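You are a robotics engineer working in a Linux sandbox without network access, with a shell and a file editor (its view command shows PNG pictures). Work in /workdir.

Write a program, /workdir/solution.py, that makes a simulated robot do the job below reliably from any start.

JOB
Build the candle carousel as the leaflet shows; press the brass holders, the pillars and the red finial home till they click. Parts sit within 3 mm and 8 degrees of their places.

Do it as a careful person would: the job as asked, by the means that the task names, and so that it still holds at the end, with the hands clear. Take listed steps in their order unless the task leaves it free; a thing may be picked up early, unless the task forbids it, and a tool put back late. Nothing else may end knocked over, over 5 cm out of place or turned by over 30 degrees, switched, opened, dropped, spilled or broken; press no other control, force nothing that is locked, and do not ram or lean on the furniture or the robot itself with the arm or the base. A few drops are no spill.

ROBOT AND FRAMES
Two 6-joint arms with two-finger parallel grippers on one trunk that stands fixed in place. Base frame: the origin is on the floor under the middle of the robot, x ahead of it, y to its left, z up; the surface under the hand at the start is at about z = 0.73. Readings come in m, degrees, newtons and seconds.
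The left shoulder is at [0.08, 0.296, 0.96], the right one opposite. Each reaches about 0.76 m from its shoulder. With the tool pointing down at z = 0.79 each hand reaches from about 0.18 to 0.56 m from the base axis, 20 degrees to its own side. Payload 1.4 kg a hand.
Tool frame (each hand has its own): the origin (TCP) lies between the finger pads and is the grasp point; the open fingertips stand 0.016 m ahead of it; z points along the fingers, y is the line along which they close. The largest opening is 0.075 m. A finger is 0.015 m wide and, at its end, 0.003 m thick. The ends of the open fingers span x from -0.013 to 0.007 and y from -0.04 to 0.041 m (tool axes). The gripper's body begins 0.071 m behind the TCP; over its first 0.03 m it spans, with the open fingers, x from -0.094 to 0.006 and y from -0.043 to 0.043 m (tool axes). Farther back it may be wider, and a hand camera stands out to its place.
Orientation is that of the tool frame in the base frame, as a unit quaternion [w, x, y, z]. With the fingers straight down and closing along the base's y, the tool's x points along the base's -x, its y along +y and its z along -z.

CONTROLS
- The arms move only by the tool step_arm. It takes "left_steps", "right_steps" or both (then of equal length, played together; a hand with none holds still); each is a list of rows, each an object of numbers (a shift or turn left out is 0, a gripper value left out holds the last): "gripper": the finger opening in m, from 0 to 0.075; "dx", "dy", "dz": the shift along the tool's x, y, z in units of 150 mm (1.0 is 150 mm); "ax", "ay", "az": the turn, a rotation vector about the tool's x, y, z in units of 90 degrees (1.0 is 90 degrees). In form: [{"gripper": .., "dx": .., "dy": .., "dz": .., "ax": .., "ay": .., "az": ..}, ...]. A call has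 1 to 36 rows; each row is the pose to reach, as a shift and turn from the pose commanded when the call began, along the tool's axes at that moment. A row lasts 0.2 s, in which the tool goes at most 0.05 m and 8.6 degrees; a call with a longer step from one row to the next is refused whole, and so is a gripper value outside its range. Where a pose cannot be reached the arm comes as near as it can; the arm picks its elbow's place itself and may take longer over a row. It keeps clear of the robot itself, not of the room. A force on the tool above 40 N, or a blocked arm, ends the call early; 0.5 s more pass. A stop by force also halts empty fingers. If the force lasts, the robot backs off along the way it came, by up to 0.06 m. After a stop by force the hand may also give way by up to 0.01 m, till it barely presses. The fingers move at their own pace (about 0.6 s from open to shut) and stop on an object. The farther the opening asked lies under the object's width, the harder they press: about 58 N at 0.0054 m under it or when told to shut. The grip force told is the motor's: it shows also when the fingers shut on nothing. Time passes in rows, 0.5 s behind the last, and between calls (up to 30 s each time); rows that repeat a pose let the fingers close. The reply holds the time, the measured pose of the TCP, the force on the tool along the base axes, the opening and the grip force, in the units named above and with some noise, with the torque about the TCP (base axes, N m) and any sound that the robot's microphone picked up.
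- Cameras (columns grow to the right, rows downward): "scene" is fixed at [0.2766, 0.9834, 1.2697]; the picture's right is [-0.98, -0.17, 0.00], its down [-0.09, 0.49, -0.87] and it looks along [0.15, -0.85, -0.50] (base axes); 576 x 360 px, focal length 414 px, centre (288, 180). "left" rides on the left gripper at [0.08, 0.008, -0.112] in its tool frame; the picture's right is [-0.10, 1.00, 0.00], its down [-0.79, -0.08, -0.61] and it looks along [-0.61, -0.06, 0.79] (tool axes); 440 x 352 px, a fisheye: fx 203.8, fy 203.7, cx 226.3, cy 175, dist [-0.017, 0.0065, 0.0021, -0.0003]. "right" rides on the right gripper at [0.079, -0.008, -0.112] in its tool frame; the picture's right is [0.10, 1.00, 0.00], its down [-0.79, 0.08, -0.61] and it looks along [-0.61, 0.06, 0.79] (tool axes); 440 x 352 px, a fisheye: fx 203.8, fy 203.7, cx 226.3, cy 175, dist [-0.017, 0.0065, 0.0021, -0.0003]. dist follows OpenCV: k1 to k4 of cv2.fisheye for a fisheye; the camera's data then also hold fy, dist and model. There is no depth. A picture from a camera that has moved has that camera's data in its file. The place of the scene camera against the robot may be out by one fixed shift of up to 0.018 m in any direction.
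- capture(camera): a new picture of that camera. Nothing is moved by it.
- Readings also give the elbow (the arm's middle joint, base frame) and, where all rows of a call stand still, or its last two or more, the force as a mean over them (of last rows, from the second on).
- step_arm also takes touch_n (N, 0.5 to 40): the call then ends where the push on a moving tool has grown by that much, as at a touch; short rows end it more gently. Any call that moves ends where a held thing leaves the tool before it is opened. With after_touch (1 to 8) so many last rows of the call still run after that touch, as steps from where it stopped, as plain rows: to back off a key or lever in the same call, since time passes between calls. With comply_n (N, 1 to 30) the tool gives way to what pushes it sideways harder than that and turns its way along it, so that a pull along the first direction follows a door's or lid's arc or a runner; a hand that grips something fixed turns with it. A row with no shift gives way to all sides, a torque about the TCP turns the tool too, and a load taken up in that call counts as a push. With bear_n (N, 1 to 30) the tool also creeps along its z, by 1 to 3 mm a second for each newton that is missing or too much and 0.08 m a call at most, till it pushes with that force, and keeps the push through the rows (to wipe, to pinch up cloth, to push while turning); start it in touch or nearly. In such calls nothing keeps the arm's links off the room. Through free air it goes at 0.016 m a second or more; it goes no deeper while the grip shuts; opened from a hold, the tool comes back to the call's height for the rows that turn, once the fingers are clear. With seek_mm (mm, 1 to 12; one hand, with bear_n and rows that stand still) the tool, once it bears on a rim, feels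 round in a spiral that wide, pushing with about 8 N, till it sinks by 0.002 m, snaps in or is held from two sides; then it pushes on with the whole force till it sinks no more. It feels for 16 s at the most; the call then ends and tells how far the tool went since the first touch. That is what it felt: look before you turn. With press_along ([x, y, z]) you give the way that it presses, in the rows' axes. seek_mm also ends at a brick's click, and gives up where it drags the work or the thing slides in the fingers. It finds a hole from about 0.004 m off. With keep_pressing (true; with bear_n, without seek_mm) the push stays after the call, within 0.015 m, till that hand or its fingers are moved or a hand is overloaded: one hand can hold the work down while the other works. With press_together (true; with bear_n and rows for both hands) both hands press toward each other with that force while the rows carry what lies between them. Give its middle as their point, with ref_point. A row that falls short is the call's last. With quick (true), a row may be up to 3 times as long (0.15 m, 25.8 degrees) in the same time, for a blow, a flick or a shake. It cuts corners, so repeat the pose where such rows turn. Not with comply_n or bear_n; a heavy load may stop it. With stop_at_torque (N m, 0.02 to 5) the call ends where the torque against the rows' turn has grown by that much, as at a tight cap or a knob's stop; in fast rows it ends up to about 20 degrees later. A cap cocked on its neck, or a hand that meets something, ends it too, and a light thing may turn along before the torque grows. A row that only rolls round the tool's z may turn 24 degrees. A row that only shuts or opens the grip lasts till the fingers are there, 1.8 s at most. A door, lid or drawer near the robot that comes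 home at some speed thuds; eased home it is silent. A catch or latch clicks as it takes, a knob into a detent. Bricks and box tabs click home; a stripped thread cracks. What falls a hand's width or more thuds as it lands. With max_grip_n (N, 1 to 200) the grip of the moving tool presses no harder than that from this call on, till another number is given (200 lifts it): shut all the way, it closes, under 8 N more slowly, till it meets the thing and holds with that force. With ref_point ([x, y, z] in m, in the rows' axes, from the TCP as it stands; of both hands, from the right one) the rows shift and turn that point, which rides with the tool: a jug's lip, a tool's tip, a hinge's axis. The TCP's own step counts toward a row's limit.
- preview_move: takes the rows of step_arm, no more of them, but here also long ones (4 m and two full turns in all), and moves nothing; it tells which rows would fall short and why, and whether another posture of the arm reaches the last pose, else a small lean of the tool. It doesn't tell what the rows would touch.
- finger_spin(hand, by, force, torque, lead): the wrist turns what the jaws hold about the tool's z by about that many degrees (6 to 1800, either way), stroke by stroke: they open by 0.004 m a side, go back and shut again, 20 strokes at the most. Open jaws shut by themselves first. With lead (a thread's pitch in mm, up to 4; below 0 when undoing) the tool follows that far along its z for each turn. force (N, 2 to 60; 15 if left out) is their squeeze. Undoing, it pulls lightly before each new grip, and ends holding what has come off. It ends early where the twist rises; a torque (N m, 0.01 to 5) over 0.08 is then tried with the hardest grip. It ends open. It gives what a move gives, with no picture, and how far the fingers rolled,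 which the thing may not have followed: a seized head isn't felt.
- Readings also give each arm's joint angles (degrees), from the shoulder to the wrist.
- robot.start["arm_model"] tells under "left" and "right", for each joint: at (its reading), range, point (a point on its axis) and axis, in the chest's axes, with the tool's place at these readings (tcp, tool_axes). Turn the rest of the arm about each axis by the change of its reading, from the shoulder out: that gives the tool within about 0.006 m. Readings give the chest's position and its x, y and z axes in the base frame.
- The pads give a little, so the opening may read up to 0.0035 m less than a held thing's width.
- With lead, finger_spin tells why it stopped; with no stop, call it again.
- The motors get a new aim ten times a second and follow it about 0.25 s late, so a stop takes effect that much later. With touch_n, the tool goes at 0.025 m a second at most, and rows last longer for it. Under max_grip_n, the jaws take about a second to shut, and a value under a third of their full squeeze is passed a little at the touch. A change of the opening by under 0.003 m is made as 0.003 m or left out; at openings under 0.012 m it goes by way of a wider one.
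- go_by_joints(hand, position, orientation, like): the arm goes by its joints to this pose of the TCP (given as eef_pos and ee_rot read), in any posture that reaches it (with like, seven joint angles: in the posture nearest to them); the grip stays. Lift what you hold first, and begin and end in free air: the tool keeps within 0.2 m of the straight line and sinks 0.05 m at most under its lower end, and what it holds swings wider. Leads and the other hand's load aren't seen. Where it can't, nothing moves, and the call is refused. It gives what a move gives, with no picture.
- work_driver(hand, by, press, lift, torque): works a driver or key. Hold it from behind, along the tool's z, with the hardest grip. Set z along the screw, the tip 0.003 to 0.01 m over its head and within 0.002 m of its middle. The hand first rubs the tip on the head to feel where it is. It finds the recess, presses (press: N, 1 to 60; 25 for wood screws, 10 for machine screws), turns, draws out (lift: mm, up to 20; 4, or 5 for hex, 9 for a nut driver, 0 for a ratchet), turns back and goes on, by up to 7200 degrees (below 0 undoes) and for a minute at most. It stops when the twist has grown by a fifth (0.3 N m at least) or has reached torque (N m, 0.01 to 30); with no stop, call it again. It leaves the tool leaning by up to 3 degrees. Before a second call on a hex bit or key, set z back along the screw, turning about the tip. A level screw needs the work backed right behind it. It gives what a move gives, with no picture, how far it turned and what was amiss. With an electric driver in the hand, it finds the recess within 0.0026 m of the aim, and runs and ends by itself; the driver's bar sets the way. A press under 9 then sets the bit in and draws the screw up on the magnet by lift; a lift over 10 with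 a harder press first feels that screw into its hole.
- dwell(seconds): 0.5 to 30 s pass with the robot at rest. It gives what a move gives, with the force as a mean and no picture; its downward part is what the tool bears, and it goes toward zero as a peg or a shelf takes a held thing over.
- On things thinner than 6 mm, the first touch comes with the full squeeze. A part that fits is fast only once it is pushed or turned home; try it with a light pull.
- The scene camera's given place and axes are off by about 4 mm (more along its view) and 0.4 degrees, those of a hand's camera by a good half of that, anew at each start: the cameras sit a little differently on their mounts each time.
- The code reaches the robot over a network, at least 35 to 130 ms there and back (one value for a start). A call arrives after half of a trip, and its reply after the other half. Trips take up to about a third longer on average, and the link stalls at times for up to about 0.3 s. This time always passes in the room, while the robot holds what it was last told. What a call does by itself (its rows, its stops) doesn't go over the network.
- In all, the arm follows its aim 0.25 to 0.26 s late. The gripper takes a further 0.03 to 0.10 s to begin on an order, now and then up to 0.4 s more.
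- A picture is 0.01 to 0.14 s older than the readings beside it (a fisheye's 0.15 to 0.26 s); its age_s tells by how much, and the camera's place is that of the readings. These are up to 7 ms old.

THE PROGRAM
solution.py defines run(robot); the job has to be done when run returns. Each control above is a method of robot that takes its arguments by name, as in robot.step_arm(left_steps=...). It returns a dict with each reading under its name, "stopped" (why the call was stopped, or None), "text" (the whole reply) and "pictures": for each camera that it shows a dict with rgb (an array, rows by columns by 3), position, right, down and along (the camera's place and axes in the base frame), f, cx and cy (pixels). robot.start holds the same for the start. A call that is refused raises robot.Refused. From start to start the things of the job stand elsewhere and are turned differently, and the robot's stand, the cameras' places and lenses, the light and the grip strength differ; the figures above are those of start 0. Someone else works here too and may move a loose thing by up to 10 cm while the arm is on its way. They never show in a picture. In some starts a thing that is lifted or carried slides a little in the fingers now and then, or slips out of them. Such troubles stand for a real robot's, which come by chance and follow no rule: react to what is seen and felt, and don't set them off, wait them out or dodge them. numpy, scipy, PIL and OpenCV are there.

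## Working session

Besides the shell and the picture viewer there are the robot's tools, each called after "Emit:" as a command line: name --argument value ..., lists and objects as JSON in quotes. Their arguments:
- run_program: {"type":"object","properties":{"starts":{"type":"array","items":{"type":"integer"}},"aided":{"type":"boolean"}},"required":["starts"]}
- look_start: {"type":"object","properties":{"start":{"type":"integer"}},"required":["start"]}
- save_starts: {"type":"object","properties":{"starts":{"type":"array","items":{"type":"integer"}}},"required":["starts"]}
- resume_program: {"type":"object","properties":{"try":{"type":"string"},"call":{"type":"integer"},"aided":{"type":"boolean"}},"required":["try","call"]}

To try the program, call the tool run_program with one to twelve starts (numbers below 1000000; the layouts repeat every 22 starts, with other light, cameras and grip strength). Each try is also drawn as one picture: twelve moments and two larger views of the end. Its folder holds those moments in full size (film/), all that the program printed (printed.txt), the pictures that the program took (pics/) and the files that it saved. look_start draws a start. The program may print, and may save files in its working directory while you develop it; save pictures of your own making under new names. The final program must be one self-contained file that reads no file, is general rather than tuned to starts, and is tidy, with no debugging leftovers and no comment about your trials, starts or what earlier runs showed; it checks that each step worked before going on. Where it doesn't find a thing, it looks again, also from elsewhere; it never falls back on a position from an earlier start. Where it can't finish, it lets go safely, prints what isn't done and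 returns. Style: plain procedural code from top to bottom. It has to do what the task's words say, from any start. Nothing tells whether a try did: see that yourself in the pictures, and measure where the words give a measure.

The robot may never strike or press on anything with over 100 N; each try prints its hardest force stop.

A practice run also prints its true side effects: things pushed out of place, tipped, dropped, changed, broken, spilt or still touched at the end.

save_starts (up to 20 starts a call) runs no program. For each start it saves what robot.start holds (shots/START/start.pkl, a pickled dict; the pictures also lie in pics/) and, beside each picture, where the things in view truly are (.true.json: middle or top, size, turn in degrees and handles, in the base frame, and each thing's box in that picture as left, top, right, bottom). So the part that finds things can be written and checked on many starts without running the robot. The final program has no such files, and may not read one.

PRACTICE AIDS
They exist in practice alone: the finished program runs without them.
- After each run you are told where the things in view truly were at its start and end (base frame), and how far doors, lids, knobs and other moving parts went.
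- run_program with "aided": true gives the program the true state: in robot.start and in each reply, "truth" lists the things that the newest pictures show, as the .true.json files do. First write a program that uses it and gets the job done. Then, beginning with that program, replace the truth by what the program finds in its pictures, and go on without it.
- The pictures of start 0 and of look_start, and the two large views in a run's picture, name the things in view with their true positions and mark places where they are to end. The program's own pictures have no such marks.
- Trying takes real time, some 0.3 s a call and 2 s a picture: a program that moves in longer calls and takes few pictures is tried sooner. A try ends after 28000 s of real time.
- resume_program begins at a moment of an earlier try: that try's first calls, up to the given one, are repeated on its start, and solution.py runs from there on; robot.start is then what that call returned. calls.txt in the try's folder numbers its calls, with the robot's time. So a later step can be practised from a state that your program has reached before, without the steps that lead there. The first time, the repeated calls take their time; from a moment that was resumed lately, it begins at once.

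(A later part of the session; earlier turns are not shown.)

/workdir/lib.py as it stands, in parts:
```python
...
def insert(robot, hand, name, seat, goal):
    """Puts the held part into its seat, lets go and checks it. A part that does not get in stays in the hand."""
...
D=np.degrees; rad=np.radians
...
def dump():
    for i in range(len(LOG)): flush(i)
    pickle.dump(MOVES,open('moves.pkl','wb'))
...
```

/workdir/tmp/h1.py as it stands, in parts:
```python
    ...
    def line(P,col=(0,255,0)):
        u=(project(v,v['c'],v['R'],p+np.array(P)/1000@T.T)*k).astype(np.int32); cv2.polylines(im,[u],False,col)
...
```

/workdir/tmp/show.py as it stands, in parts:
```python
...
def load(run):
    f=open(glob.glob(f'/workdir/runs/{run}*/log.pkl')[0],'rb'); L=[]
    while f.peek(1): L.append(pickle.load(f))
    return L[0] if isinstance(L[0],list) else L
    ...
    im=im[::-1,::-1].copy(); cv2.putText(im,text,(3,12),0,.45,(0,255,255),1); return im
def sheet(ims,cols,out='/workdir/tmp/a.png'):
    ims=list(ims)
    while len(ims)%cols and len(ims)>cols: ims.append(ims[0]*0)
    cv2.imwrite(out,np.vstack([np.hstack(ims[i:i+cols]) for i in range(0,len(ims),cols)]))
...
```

```bash
cd /workdir && cat > tmp/g3.py <<'E'
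import sys,pickle,glob; sys.path.insert(0,'/workdir')
from lib import *
from scipy.optimize import least_squares
rows=pickle.load(open('tmp/moves029.pkl','rb'))
W=np.array([1.2,.9,1])*9.8
# per-arm lag from drives
LAG={}
for key in sorted({(m['run'],m['hand']) for m in rows}):
    S0=[m for m in rows if (m['run'],m['hand'])==key and m['tags'][0]=='drive' and m['last'] and not m['stopped'] and len(m['Q'])>4]; out=[]
    for j in range(6):
        S=[m for m in S0 if abs(m['q1'][j]-m['q0'][j])>rad(2) and (np.sign(np.diff(m['Q'][-5:,j]))==np.sign(m['q1'][j]-m['q0'][j])).all()]
        w=np.sign([m['q1'][j]-m['q0'][j] for m in S]); e=D(np.array([m['Q'][-1,j]-m['q1'][j] for m in S]))*w-(j==1)*.15*np.abs(np.array([m['g'][:,1]@W for m in S]))
        a,b=np.median(e[w>0]),np.median(e[w<0]); out.append(((a+b)/2,(a-b)/2))
    LAG[key]=np.array(out)
print('lag',np.mean(list(LAG.values()),0).T,'sd',np.std(list(LAG.values()),0).T)
print(np.corrcoef(np.array([v[:,0] for v in LAG.values()]).T).round(1))
N=[m for m in rows if m['tags'][0]=='nudge' and len(m['Q'])==3]
pickle.dump((LAG,N),open('tmp/nudges.pkl','wb'))
for j in range(5):
    R=[]
    for m in N:
        p=D(m['Q'][1,j]-m['q0'][j]); fin=D(m['Q'][2,j]-m['Q'][0,j])
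        if abs(m['Q'][1,j]-m['Q'][0,j])<1e-6: continue
        L,s=LAG[m['run'],m['hand']][j]; tau=abs(m['g'][:,1]@W); L=L+(j==1)*.15*tau; w=np.sign(p)
        others=np.abs(D(m['Q'][1]-m['Q'][0]))>1e-4
        R.append(((p-s)*w,L,D(m['q1'][j]-m['q0'][j])*w,abs(fin),tau,others.sum(),w,D(m['q0'][2]),abs(D(m['kick'][j]))))
    R=np.array(R); small=R[:,3]<R[:,1]*.9; A,L,got,fin,tau,no,w,q3,kick=R[small].T
    print('j%d'%(j+1),'pulses',small.sum(),'current err sd %.2f'%np.std(got-fin),'mean %.2f'%np.mean(got-fin))
    for nm,f,x0 in [('L',lambda x:np.maximum(x[0]*(A-x[1]*L-x[2]),0),[.4,1.5,0]),('L+tau',lambda x:np.maximum((x[0]+x[3]*(tau-7))*(A-x[1]*L-x[2]),0),[.4,1.5,0,0]),
                    ('soft',lambda x:(x[0]+x[4]*(tau-7))*x[3]*np.log1p(np.exp((A-x[1]*L-x[2])/x[3])),[.4,1.5,0,.3,0]),
                    ('soft+fin',lambda x:(x[0]+x[4]*(tau-7))*x[3]*np.log1p(np.exp((A-x[1]*L-x[2]+x[5]*fin+x[6]*w)/x[3])),[.4,1.5,0,.3,0,0,0])]:
        r=least_squares(lambda x:f(x)-got,x0,loss='soft_l1',f_scale=.1); print('    ',nm,r.x.round(3),'sd %.3f mad %.3f'%(np.std(r.fun),1.48*np.median(np.abs(r.fun))))
    A,L,got,fin,tau,no,w,q3,kick=R[~small].T
    if len(A): print('     big n',len(A),'got-(fin-L) pct',np.percentile(got-(fin-L),[5,25,50,75,95]))
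# cross coupling: joints that were not pulsed
for j in range(6):
    x=np.array([(D(m['q1'][j]-m['q0'][j]),D(m['q0'][2]))+tuple(np.abs(m['Q'][1]-m['Q'][0])>1e-6) for m in N if abs(m['Q'][1,j]-m['Q'][0,j])<1e-6])
    print('idle j%d'%(j+1),'sd %.3f'%x[:,0].std(),'by pulsed joint',[round(x[x[:,2+k]>0,0].std(),2) if (x[:,2+k]>0).any() else 0 for k in range(5)],'stretched %.2f'%x[x[:,1]<55,0].std())
E
python tmp/g3.py
```

```text
lag [[ 0.43  0.53  1.09  1.29  1.1   0.91]
 [ 0.01 -0.26 -0.19 -0.07  0.02  0.01]] sd [[0.06 0.09 0.08 0.14 0.11 0.1 ]
 [0.05 0.07 0.1  0.07 0.06 0.05]]
[[ 1.  -0.4 -0.5 -0.2 -0.1  0.1]
 [-0.4  1.   0.4  0.1 -0.1 -0.1]
 [-0.5  0.4  1.   0.4  0.1 -0.1]
 [-0.2  0.1  0.4  1.   0.1 -0. ]
 [-0.1 -0.1  0.1  0.1  1.   0. ]
 [ 0.1 -0.1 -0.1 -0.   0.   1. ]]
j1 pulses 92 current err sd 0.16 mean 0.03
     L [0.4  1.2  0.19] sd 0.167 mad 0.159
     L+tau [ 0.42  1.35  0.12 -0.02] sd 0.160 mad 0.156
     soft [ 0.42  1.49  0.06  0.   -0.02] sd 0.159 mad 0.158
     soft+fin [ 0.38  1.54  0.12  0.   -0.02  0.64 -0.02] sd 0.151 mad 0.143
     big n 59 got-(fin-L) pct [-0.12  0.2   0.44  0.6   0.77]
j2 pulses 395 current err sd 0.50 mean 0.07
     L [ 0.21  4.25 -5.78] sd 0.408 mad 0.285
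     L+tau [ 0.52  0.37  1.78 -0.13] sd 0.390 mad 0.237
     soft [ 0.52  0.41  1.7   0.01 -0.12] sd 0.389 mad 0.234
     soft+fin [ 0.37  0.22  2.13  0.04 -0.08  1.46  0.39] sd 0.369 mad 0.219
     big n 232 got-(fin-L) pct [-0.24 -0.05  0.14  0.39  0.79]
j3 pulses 19 current err sd 0.44 mean 0.31
     L [     0.   -14522.99   7821.21] sd 0.434 mad 0.576
     L+tau [     0.   -34742.    18693.72      0.  ] sd 0.434 mad 0.575
     soft [   0.   -520.92  282.19    0.51    0.  ] sd 0.435 mad 0.573
     soft+fin [   1.53  660.09 9125.36 1052.35   -0.16 4825.73 -319.06] sd 0.379 mad 0.408
     big n 31 got-(fin-L) pct [-0.65 -0.32 -0.08  0.52  0.66]
j4 pulses 1388 current err sd 0.33 mean 0.05
     L [ 0.12  2.98 -3.35] sd 0.383 mad 0.243
     L+tau [ 0.36  1.58 -0.48 -0.08] sd 0.336 mad 0.201
     soft [ 0.37  1.56 -0.42  0.15 -0.08] sd 0.336 mad 0.198
     soft+fin [ 0.05  2.94  6.15  5.99 -0.   33.23 -0.67] sd 0.315 mad 0.201
     big n 95 got-(fin-L) pct [-2.79 -1.3   0.    0.23  0.59]
j5 pulses 1225 current err sd 0.15 mean 0.03
     L [ 0.31  1.51 -0.28] sd 0.175 mad 0.104
     L+tau [ 0.43  1.43 -0.14 -0.06] sd 0.155 mad 0.107
     soft [ 0.47  1.44 -0.07  0.17 -0.06] sd 0.155 mad 0.098
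     soft+fin [ 0.14  1.53  1.04  0.95 -0.01  8.94  0.12] sd 0.131 mad 0.085
     big n 66 got-(fin-L) pct [-0.11  0.06  0.16  0.25  0.44]
idle j1 sd 0.069 by pulsed joint [0, np.float64(0.08), np.float64(0.08), np.float64(0.07), np.float64(0.07)] stretched 0.06
idle j2 sd 0.053 by pulsed joint [np.float64(0.05), 0, np.float64(0.1), np.float64(0.05), np.float64(0.06)] stretched 0.06
idle j3 sd 0.210 by pulsed joint [np.float64(0.1), np.float64(0.3), 0, np.float64(0.22), np.float64(0.23)] stretched 0.51
idle j4 sd 0.132 by pulsed joint [np.float64(0.01), np.float64(0.0), np.float64(0.2), 0, np.float64(0.13)] stretched 0.15
idle j5 sd 0.062 by pulsed joint [np.float64(0.08), np.float64(0.09), 0, np.float64(0.06), 0] stretched 0.03
idle j6 sd 0.044 by pulsed joint [np.float64(0.06), np.float64(0.05), np.float64(0.04), np.float64(0.04), np.float64(0.04)] stretched 0.04/workdir/tmp/g3.py:30: RuntimeWarning: overflow encountered in exp
  ('soft',lambda x:(x[0]+x[4]*(tau-7))*x[3]*np.log1p(np.exp((A-x[1]*L-x[2])/x[3])),[.4,1.5,0,.3,0]),
/workdir/tmp/g3.py:31: RuntimeWarning: overflow encountered in exp
  ('soft+fin',lambda x:(x[0]+x[4]*(tau-7))*x[3]*np.log1p(np.exp((A-x[1]*L-x[2]+x[5]*fin+x[6]*w)/x[3])),[.4,1.5,0,.3,0,0,0])]:
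```

```bash
cd /workdir && cat > tmp/g4.py <<'E'
import sys,pickle,glob; sys.path.insert(0,'/workdir')
from lib import *
from scipy.optimize import least_squares
LAG,N=pickle.load(open('tmp/nudges.pkl','rb')); W=np.array([1.2,.9,1])*9.8
for j in (1,3,4):
    R=[]
    for m in N:
        if abs(m['Q'][1,j]-m['Q'][0,j])<1e-6 or 'crossbar' in m['load']: continue
        p=D(m['Q'][1,j]-m['q0'][j]); fin=D(m['Q'][2,j]-m['Q'][0,j]); w=np.sign(p)
        L,s=LAG[m['run'],m['hand']][j]; g=m['g'].T@W; tau=abs(g[1]); L=L+(j==1)*.15*tau
        if abs(fin)>.9*L: continue
        o=np.abs(D(m['Q'][1]-m['Q'][0]))
        R.append(((p-s)*w,L,D(m['q1'][j]-m['q0'][j])*w,abs(fin),tau-7,abs(g[j]),w*g[j],w,max(60-D(m['q0'][2]),0)/20,o[1]*(j!=1)*np.sign(m['Q'][1,1]-m['Q'][0,1])*w,o[3]*(j!=3)*np.sign(m['Q'][1,3]-m['Q'][0,3])*w,abs(D(m['q0'][4]))/45,w*D(m['aim0'][j]-m['q0'][j])))
    R=np.array(R); A,L,got,fin=R[:,:4].T; names=['tau','|g|','w*g','w','stretch','j2same','j4same','|q5|','prevaim']; F=R[:,4:]
    print('j%d'%(j+1),len(R),'current sd %.3f mad %.3f'%(np.std(got-fin),1.48*np.median(np.abs(got-fin))))
    chosen=[]
    for it in range(5):
        best=None
        for k in [None] if it==0 else [(i,t) for i in range(F.shape[1]) for t in (0,1) if (i,t) not in chosen]:
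            c=chosen+([k] if k else [])
            def f(x):
                thr=x[1]*L+x[2]+sum(x[3+n]*F[:,i] for n,(i,t) in enumerate(c) if t==0); gain=x[0]*np.exp(sum(x[3+n]*F[:,i] for n,(i,t) in enumerate(c) if t==1))
                return gain*np.logaddexp(0,(A-thr)/.15)*.15
            r=least_squares(lambda x:np.r_[f(x)-got,.1*(x[1]-1.4)],[.4,1.4,0]+[0]*len(c),loss='soft_l1',f_scale=.1)
            if best is None or r.cost<best[0].cost: best=(r,c)
        r,chosen=best; print('   ',[names[i]+('','*gain')[t] for i,t in chosen],r.x.round(2),'sd %.3f mad %.3f'%(np.std(r.fun),1.48*np.median(np.abs(r.fun))))
E
python tmp/g4.py
```

```text
j2 365 current sd 0.482 mad 0.436
    [] [ 0.21  4.41 -6.09] sd 0.385 mad 0.287
    ['j4same*gain'] [ 0.31  2.8  -2.52 -0.1 ] sd 0.364 mad 0.244
    ['j4same*gain', 'j4same'] [ 0.29  2.28 -1.91 -0.24 -0.26] sd 0.352 mad 0.256
    ['j4same*gain', 'j4same', 'w*g'] [ 0.26  2.46 -2.35 -0.24 -0.31  0.04] sd 0.341 mad 0.238
    ['j4same*gain', 'j4same', 'w*g', 'w*g*gain'] [ 0.34  2.55 -2.22 -0.23 -0.3   0.08  0.04] sd 0.319 mad 0.237
j4 1311 current sd 0.316 mad 0.208
    [] [ 0.1   3.15 -3.77] sd 0.374 mad 0.246
    ['stretch*gain'] [  0.38   1.9   -0.7  -34.26] sd 0.330 mad 0.188
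    ['stretch*gain', '|g|*gain'] [  0.53   1.67  -0.33 -19.2   -0.62] sd 0.306 mad 0.177
    ['stretch*gain', '|g|*gain', 'stretch'] [  0.54   1.67  -0.31 -16.48  -0.65 -23.  ] sd 0.302 mad 0.179
    ['stretch*gain', '|g|*gain', 'stretch', 'j2same*gain'] [  0.53   1.64  -0.29 -14.78  -0.78 -19.67  -0.05] sd 0.293 mad 0.181
j5 1158 current sd 0.147 mad 0.096
    [] [ 0.32  1.51 -0.23] sd 0.178 mad 0.099
    ['tau*gain'] [ 0.42  1.52 -0.2  -0.13] sd 0.161 mad 0.101
    ['tau*gain', 'tau'] [ 0.49  1.49 -0.04 -0.25 -0.11] sd 0.155 mad 0.102
    ['tau*gain', 'tau', 'j2same*gain'] [ 0.48  1.49 -0.04 -0.24 -0.1   0.04] sd 0.153 mad 0.100
    ['tau*gain', 'tau', 'j2same*gain', 'j2same'] [ 0.49  1.5  -0.04 -0.25 -0.12  0.08  0.05] sd 0.153 mad 0.101
```

```bash
cd /workdir && cat > tmp/g5.py <<'E'
import sys,pickle,glob; sys.path.insert(0,'/workdir')
from lib import *
LAG,N=pickle.load(open('tmp/nudges.pkl','rb')); W=np.array([1.2,.9,1])*9.8
im=np.full((900,1500,3),255,np.uint8)
for r,j in enumerate((1,3,4)):
  for m in N:
    if abs(m['Q'][1,j]-m['Q'][0,j])<1e-6 or 'crossbar' in m['load']: continue
    p=D(m['Q'][1,j]-m['q0'][j]); fin=D(m['Q'][2,j]-m['Q'][0,j]); w=np.sign(p)
    L,s=LAG[m['run'],m['hand']][j]; g=m['g'].T@W; tau=abs(g[1]); L=L+(j==1)*.15*tau
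    if abs(fin)>.9*L: continue
    c=int(np.searchsorted([50,62,85,115],D(m['q0'][2])))
    x=((p-s)*w-1.5*L); y=D(m['q1'][j]-m['q0'][j])*w
    cv2.circle(im,(int(c*300+60+x*80),int(r*300+240-y*110)),2,(0,0,255) if w>0 else (255,0,0),-1)
  for c in range(5):
    cv2.line(im,(c*300,r*300+240),(c*300+290,r*300+240),(0,0,0)); cv2.line(im,(c*300+60,r*300),(c*300+60,r*300+290),(0,0,0))
    for k in (1,2): cv2.line(im,(c*300+60+80*k,r*300+235),(c*300+60+80*k,r*300+245),(0,0,0)); cv2.line(im,(c*300+55,r*300+240-110*k),(c*300+65,r*300+240-110*k),(0,0,0))
    cv2.putText(im,'j%d q3 %s'%(j+1,['<50','50-62','62-85','85-115','>115'][c]),(c*300+80,r*300+20),0,.5,(0,0,0))
cv2.imwrite('tmp/a.png',im)
E
python tmp/g5.py
```

```text
(no output)
```

View /workdir/tmp/a.png

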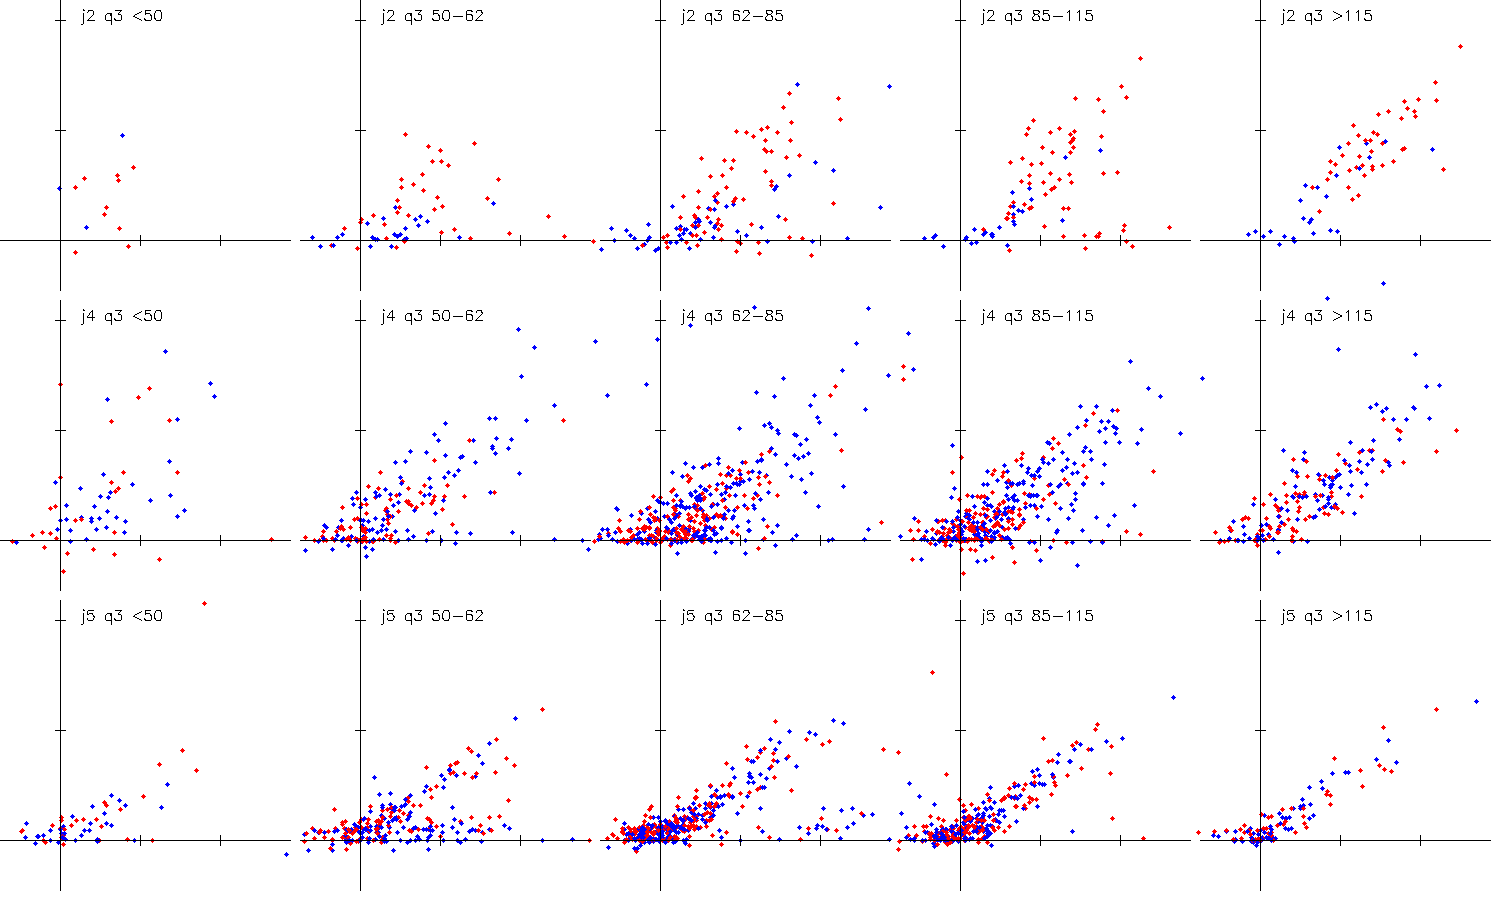

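```bash
cd /workdir && cat > tmp/g6.py <<'E'
import sys,pickle,glob,collections; sys.path.insert(0,'/workdir')
from lib import *
from scipy.optimize import least_squares
LAG,N=pickle.load(open('tmp/nudges.pkl','rb')); W=np.array([1.2,.9,1])*9.8
for j in (0,1,3,4):
  C=collections.Counter(); T=collections.Counter(); R=[]
  for m in N:
    if abs(m['Q'][1,j]-m['Q'][0,j])<1e-6: continue
    p=D(m['Q'][1,j]-m['q0'][j]); fin=D(m['Q'][2,j]-m['Q'][0,j]); w=np.sign(p)
    L,s=LAG[m['run'],m['hand']][j]; g=m['g'].T@W; tau=abs(g[1]); L=L+(j==1)*.15*tau
    if abs(fin)>.9*L: continue
    x=((p-s)*w-1.5*L); y=D(m['q1'][j]-m['q0'][j])*w; k=(m['run'][-2:],m['hand'][0],m['tags'][2],''.join(m['load']))
    T[k]+=1
    if x>.7 and y<.2*x: C[k]+=1
    else: R.append((x,y,L,tau-7,w,abs(g[j]),w*g[j]))
  print('j%d'%(j+1),[(' '.join(k),c,T[k]) for k,c in C.most_common(9)])
  x,y,L,tau,w,ga,wg=np.array(R).T
  for nm,f,x0 in [('plain',lambda p:p[0]*p[2]*np.logaddexp(0,(x-p[1])/p[2]),[.5,0,.2]),('all',lambda p:(p[0]+p[3]*tau)*p[2]*np.logaddexp(0,(x-p[1]-p[4]*w-p[5]*(L-L.mean())-p[6]*(ga-ga.mean())*(j>1)-p[7]*wg*(j>1))/p[2]),[.5,0,.2,0,0,0,0,0])]:
      r=least_squares(lambda p:f(p)-y,x0,loss='soft_l1',f_scale=.08); print('    ',nm,r.x.round(2),'sd %.3f mad %.3f'%(np.std(r.fun),1.48*np.median(np.abs(r.fun))))
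E
python tmp/g6.py 2>&1 | grep -v Warn
```

```text
j1 [('48 r take ', 3, 9), ('44 l turn_spindle ', 1, 1), ('53 r take ', 1, 1), ('54 l take ', 1, 3), ('56 r take ', 1, 2), ('64 r take ', 1, 3)]
     plain [0.53 0.19 0.12] sd 0.123 mad 0.126
     all [ 0.53  0.18  0.11 -0.01 -0.   -0.59  0.    0.  ] sd 0.122 mad 0.126
j2 [('64 r aim pillar', 21, 24), ('59 r aim turntable', 5, 8), ('54 r take ', 3, 14), ('59 l aim holder', 3, 10), ('65 r take ', 3, 5), ('44 l take ', 2, 19), ('48 l take ', 2, 7), ('48 r take ', 2, 9), ('53 l aim holder', 2, 6)]
     plain [0.6  0.14 0.06] sd 0.286 mad 0.193
     all [ 0.52  0.06  0.11  0.01 -0.19  0.3   0.    0.  ] sd 0.262 mad 0.175
j4 [('64 r aim pillar', 66, 79), ('49 l aim holder', 6, 20), ('56 r aim turntable', 4, 6), ('65 r aim turntable', 4, 6), ('44 r aim turntable', 3, 5), ('48 r take ', 3, 14), ('49 r aim turntable', 3, 5), ('52 r aim turntable', 3, 5), ('65 r take ', 3, 8)]
     plain [ 0.45 -0.08  0.2 ] sd 0.238 mad 0.166
     all [ 0.45 -0.07  0.19 -0.    0.03  0.09  0.3  -0.04] sd 0.235 mad 0.161
j5 [('64 r aim pillar', 60, 93), ('59 r aim turntable', 13, 16), ('49 l aim holder', 8, 26), ('52 l lay_down holder', 2, 3), ('52 r aim holder', 2, 6), ('56 l lay_down holder', 1, 1), ('59 l aim holder', 1, 41), ('61 r aim fir', 1, 21)]
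     plain [0.5  0.05 0.24] sd 0.099 mad 0.084
     all [ 0.51  0.03  0.23 -0.01 -0.   -0.01 -0.21  0.42] sd 0.096 mad 0.079
```

```bash
cd /workdir && wc -l src/* && cat src/10_math* src/20_model*
```

```text
   152 src/10_math.py
   100 src/20_model.py
   308 src/30_vision.py
   162 src/40_space.py
   306 src/50_arm.py
    39 src/60_watch.py
   109 src/70_find.py
   255 src/72_seek.py
   133 src/80_plan.py
   403 src/85_handle.py
    58 src/87_turn.py
   115 src/90_run.py
  2140 total
"""Builds the candle carousel from its kit with two soft arms and their hand cameras.

Every picture is matched against a model of the kit, which tells where the camera, and so the hand, truly is.
Parts are found by colour and measured by their edges. Lengths are in metres unless a table says mm.
"""
import functools

import cv2
import numpy as np
from scipy.linalg import block_diag
from scipy.spatial.transform import Rotation

# ---------------------------------------------------------------- poses

UP = np.array([0., 0., 1.])
RNG = np.random.default_rng(0)
WORLD = {}  # the things, by name
ARM = {}  # what is known of each arm
SOUNDS = []  # what the microphone picked up


def norm(v):
    return np.linalg.norm(v, axis=-1)


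def unit(v):
    return v / (norm(v)[..., None] + 1e-12)


def turn(v):
    return Rotation.from_rotvec(v).as_matrix()


def rotvec(R):
    return Rotation.from_matrix(R).as_rotvec()


def angle(a, b):
    return np.degrees(np.arccos(np.clip(np.sum(unit(a) * unit(b), -1), -1, 1)))


def pose(o=(0, 0, 0), R=np.eye(3)):
    o, R = np.asarray(o, float), np.asarray(R, float)
    T = np.zeros(np.broadcast_shapes(o.shape[:-1], R.shape[:-2]) + (4, 4))
    T[..., :3, :3], T[..., :3, 3], T[..., 3, 3] = R, o, 1
    return T


def spin(axis, a):
    """Poses that turn by the angles a about the x, y or z axis (0, 1 or 2)."""
    a = np.asarray(a, float)
    i, j = (axis + 1) % 3, (axis + 2) % 3
    T = pose(np.zeros(a.shape + (3,)))
    T[..., i, i] = T[..., j, j] = np.cos(a)
    T[..., j, i], T[..., i, j] = np.sin(a), -np.sin(a)
    return T


def inv(T):
    R = np.swapaxes(T[..., :3, :3], -1, -2)
    return pose(-(R @ T[..., :3, 3:])[..., 0], R)


def apply(T, X):
    return np.asarray(X, float) @ np.swapaxes(T[..., :3, :3], -1, -2) + (T[..., None, :3, 3] if T.ndim > 2 else T[:3, 3])


def moved(T, x):
    """T shifted by x[:3] and turned by x[3:] about its own origin, in world axes."""
    return pose(T[:3, 3] + x[:3], turn(x[3:]) @ T[:3, :3])


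def change(T0, T1):
    return np.r_[T1[:3, 3] - T0[:3, 3], rotvec(T1[:3, :3] @ T0[:3, :3].T)]


def aligned(a, b):
    """The smallest turn that takes the direction a to b."""
    return turn(unit(np.cross(a, b) + 1e-9) * np.radians(angle(a, b)))


def spread(shift, rotation):
    """A pose covariance from standard deviations in mm and degrees."""
    return np.diag(np.r_[np.broadcast_to(shift, 3) / 1000, np.radians(np.broadcast_to(rotation, 3))] ** 2)


# ---------------------------------------------------------------- arm kinematics

SIDE = {'left': 1, 'right': -1}
OTHER = {'left': 'right', 'right': 'left'}
SHOULDER = {hand: np.array([.06, .3 * side, .96]) for hand, side in SIDE.items()}
LOW = np.radians([-120, -80, 30, -85, -84, -114])
HIGH = np.radians([120, 112, 165, 85, 84, 114])
LINKS = [(0, 0, 0), (.02, 0, 0), (0, 0, .264), (-.06, 0, .245), (0, 0, .074), (0, 0, 0)]
AXES = [2, 1, 1, 1, 0, 2]
TCP = np.array([.044, 0, .1663])


def shoulder(hand):
    return SHOULDER[hand] + ARM[hand]['error'][6:9]


def chain(hand, q):
    """The frames of the six joints and of the tool."""
    T, frames = pose(shoulder(hand)), []
    for j in range(6):
        T = T @ pose(LINKS[j]) @ spin(AXES[j], q[..., j])
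        frames.append(T)
    return frames + [T @ pose(TCP)]


def forward(hand, q):
    return chain(hand, q)[-1]


def jacobian(hand, q, point):
    frames = chain(hand, q)
    axes = np.array([T[:3, a] for T, a in zip(frames, AXES)])
    return np.vstack([np.cross(axes, point - np.array([T[:3, 3] for T in frames[:6]])).T, axes.T])


def inverse(hand, T):
    """Joint angles for tool poses; where the arm is too short, its elbow is straight and beyond the limit."""
    w = T[..., :3, 3] - T[..., :3, :3] @ TCP - shoulder(hand)
    q1 = np.arctan2(w[..., 1], w[..., 0])
    M = spin(2, -q1) @ T
    pitch = np.arctan2(-M[..., 2, 2], M[..., 0, 2]) + np.pi / 2
    x = np.hypot(w[..., 0], w[..., 1]) - .02 - .074 * np.sin(pitch)
    z = w[..., 2] - .074 * np.cos(pitch)
    upper, lower = .264, np.hypot(.06, .245)
    c = (x * x + z * z - upper ** 2 - lower ** 2) / (2 * upper * lower)
    bend = np.arccos(np.clip(c, -1, 1))
    q2 = np.arctan2(x, z) - np.arctan2(lower * np.sin(bend), upper + lower * np.cos(bend))
    q3 = bend + np.arctan2(.06, .245)
    q5 = np.arcsin(np.clip(-M[..., 1, 2], -1, 1))
    return np.stack([q1, q2, q3, pitch - q2 - q3, q5, np.arctan2(M[..., 1, 0], M[..., 1, 1])], -1)


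def leeway(q):
    """Degrees to the nearest joint limit."""
    return np.degrees(np.minimum(q - LOW, HIGH - q).min(-1))


def pointing(point, yaw, tilt):
    """The tool pose whose fingers lean `tilt` degrees from straight down toward the bearing `yaw`."""
    return pose(point) @ spin(2, np.radians(yaw)) @ spin(1, np.radians(180 - np.asarray(tilt)))


def bearing(hand, point):
    return np.degrees(np.arctan2(point[1] - shoulder(hand)[1], point[0] - shoulder(hand)[0]))


# ---------------------------------------------------------------- the kit (mm)

# log(red / green), log(green / blue) and log brightness of each material against the mat, and how much its hue, warmth and brightness vary
MATERIALS = {'mat': (0, 0, 0, .015, .05, .25), 'table': (.34, .26, -.3, .035, .09, .3), 'base': (.3, .06, -.3, .02, .06, .2),
             'rack': (.14, .17, .05, .022, .06, .3), 'wood': (.44, .52, -.55, .03, .09, .25), 'brass': (.3, .72, -.6, .075, .1, .42),
             'red': (1.15, .15, -.9, .1, .13, .36), 'green': (-.39, .59, -1, .09, .09, .25), 'white': (.06, -.01, .1, .022, .04, .3),
             'steel': (.17, .06, -.3, .018, .05, .25), 'room': (.3, .2, -.9, .1, .2, .6)}


def lathe(colour, profile, at=(0, 0, 0), holes=(), role='seen'):
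    """A turned body from its (radius, height) profile; holes are (x, y, z, radius), and those at z = 0 face down."""
    P = np.array(profile, float) / 1000
    solids = [(max(a[0], b[0]), a[1], b[1]) for a, b in zip(P[:-1], P[1:]) if b[1] > a[1] + .001]
    return dict(colour=colour, profile=P, T=pose(np.array(at) / 1000), holes=np.reshape(holes, (-1, 4)) / 1000, role=role, solids=solids,
                middle=UP * (P[:, 1].min() + P[:, 1].max()) / 2, reach=np.hypot(P[:, 0].max(), np.ptp(P[:, 1]) / 2))


def block(colour, size, at=(0, 0, 0), holes=(), role='seen'):
    """A box that stands on the point `at`."""
    size = np.array(size) / 1000
    return dict(colour=colour, size=size, T=pose(np.array(at) / 1000), holes=np.reshape(holes, (-1, 4)) / 1000, role=role,
                middle=UP * size[2] / 2, reach=norm(size) / 2)


def plate(colour, half, T):
    """A flat convex blade from the corners on its y > 0 side."""
    corners = np.array([(x, -y, 0) for x, y in half] + [(x, y, 0) for x, y in half[::-1]]) / 1000
    return dict(colour=colour, corners=corners, T=T, holes=(), role='thin', middle=corners.mean(0), reach=norm(corners - corners.mean(0)).max())


def disc(radius, low, high):
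    return [(0, low), (radius, low), (radius, high), (0, high)]


MAT = .742
TABLE = .73
HOLDER_HOLES = [(61, 61), (61, -61), (-61, 61), (-61, -61)]
PILLAR_HOLES = [(0, 66), (0, -66)]
FIR_HOLES = [(31 * np.cos(a), 31 * np.sin(a)) for a in np.radians([60, 180, 300])]
SHAPES = {
    'kit': [block('mat', (340, 800, 12), (-20, 0, -12)),
            block('table', (800, 1100, 30), (165, -105, -42), role='backdrop'),
            block('room', (400, 1100, 70), (375, -105, -12), role='solid'),
            block('room', (400, 1100, 330), (405, -105, -12), role='solid'),
            block('room', (1600, 200, 1000), (-200, -685, -100), role='solid'),
            block('rack', (30, 220, 12), (-135, 260, 0), [(0, y, 12, 4.7) for y in (-90, -30, 30, 90)]),
            block('rack', (30, 160, 12), (-70, -230, 0), [(0, y, 12, 3.25) for y in (-60, 0, 60)]),
            block('rack', (30, 220, 15), (-145, -260, 0)),
            block('rack', (30, 105, 14), (25, -197.5, 0)),
            block('rack', (60, 60, 20), (25, -330, 0), [(0, 0, 20, 4.7)]),
            block('rack', (44, 10, 12.5), (118, -195, 0)),
            block('rack', (44, 10, 12.5), (118, -285, 0))],
    'base': [lathe('base', disc(107.6, 2.6, 20), holes=[(x, y, 20, 4.4) for x, y in HOLDER_HOLES + PILLAR_HOLES]),
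             lathe('brass', disc(9.9, 20.4, 29.3), holes=[(0, 0, 29.3, 4.5)])],
    'holder': [lathe('brass', [(0, 0), (2.6, 0), (3.8, 1.7), (3.8, 10.6), (15, 10.6), (15, 13), (10.8, 13), (10.8, 28), (0, 28)], holes=[(0, 0, 28, 8)])],
    'pillar': [lathe('wood', [(0, 0), (2.3, 0), (3.9, 1.7), (3.9, 11), (9, 11), (9, 25), (7.6, 29.5), (9, 34), (7.6, 39.5), (8.5, 44), (8.5, 94),
                              (7.6, 99), (9, 104), (7.6, 109), (9, 113), (9, 126), (2.9, 126), (2.9, 136.5), (1.5, 140), (0, 140)])],
    'turntable': [lathe('white', disc(48.2, 26.6, 34), holes=[(x, y, 34, 3) for x, y in FIR_HOLES]),
                  lathe('steel', [(0, 0), (.8, 0), (3.9, 4.5), (3.9, 30), (3.5, 30), (3.5, 146), (2, 146), (2, 184.5), (1, 186), (0, 186)])],
    'fir': [lathe('green', [(0, 16), (13, 16), (13, 25), (8.3, 32), (10.5, 32), (10.5, 37), (6, 45), (7.3, 45), (7.3, 47.5), (.6, 60), (0, 60)]),
            lathe('wood', [(0, 0), (1.2, 0), (2.5, 1.5), (2.5, 7), (6.5, 7), (6.5, 16), (0, 16)])],
    'candle': [lathe('red', [(0, 0), (7, 0), (7, 57.7), (1.8, 65), (0, 65)])],
    'crossbar': [block('red', (24, 160, 10.3), holes=[(0, -66, 10.3, 3.1), (0, 0, 10.3, 4.1), (0, 66, 10.3, 3.1)])],
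    'fan': [lathe('wood', disc(15, 0, 31), holes=[(0, 0, 31, 2.45), (0, 0, 0, 2.45)]), lathe('rack', disc(93, 4, 14.5), role='solid')]
    + [plate('rack', [(14, 4.6), (81.1, 17.1), (93, 10.2)], spin(2, a) @ pose(UP * .011) @ spin(0, .422)) for a in np.radians(range(0, 360, 36))],
    'finial': [lathe('red', [(0, 0), (9.8, 0), (9.8, 13), (5.1, 19.2), (.7, 30), (0, 30)], holes=[(0, 0, 0, 2.3)])],
}


def add(name, T, parent=None):
    """Enters a thing, or its new pose T; it rides on its parent, which is a thing or a hand."""
    thing = WORLD.setdefault(name, dict(kind=name.split()[0], views=[], lead=1, tried=[], boldness=0, presses=0, seat=None, seated=False))
    thing.update(T=T if parent is None else inv(where(parent)) @ T, parent=parent)


def where(name):
    if name in SIDE:
        return ARM[name]['T']
    thing = WORLD[name]
    return thing['T'] if thing['parent'] is None else where(thing['parent']) @ thing['T']


def put(name, T):
    add(name, T, WORLD[name]['parent'])


def family(name):
    """The thing and all that it rides on."""
    return [name] + (family(WORLD[name]['parent']) if name in WORLD and WORLD[name]['parent'] else [])


def bodies(roles, without=()):
    found = []
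    for name, thing in WORLD.items():
        T, names = where(name), family(name)
        if not set(names) & set(without):
            found += [dict(b, T=T @ b['T'], names=names) for b in SHAPES[thing['kind']] if b['role'] in roles]
    return found
```

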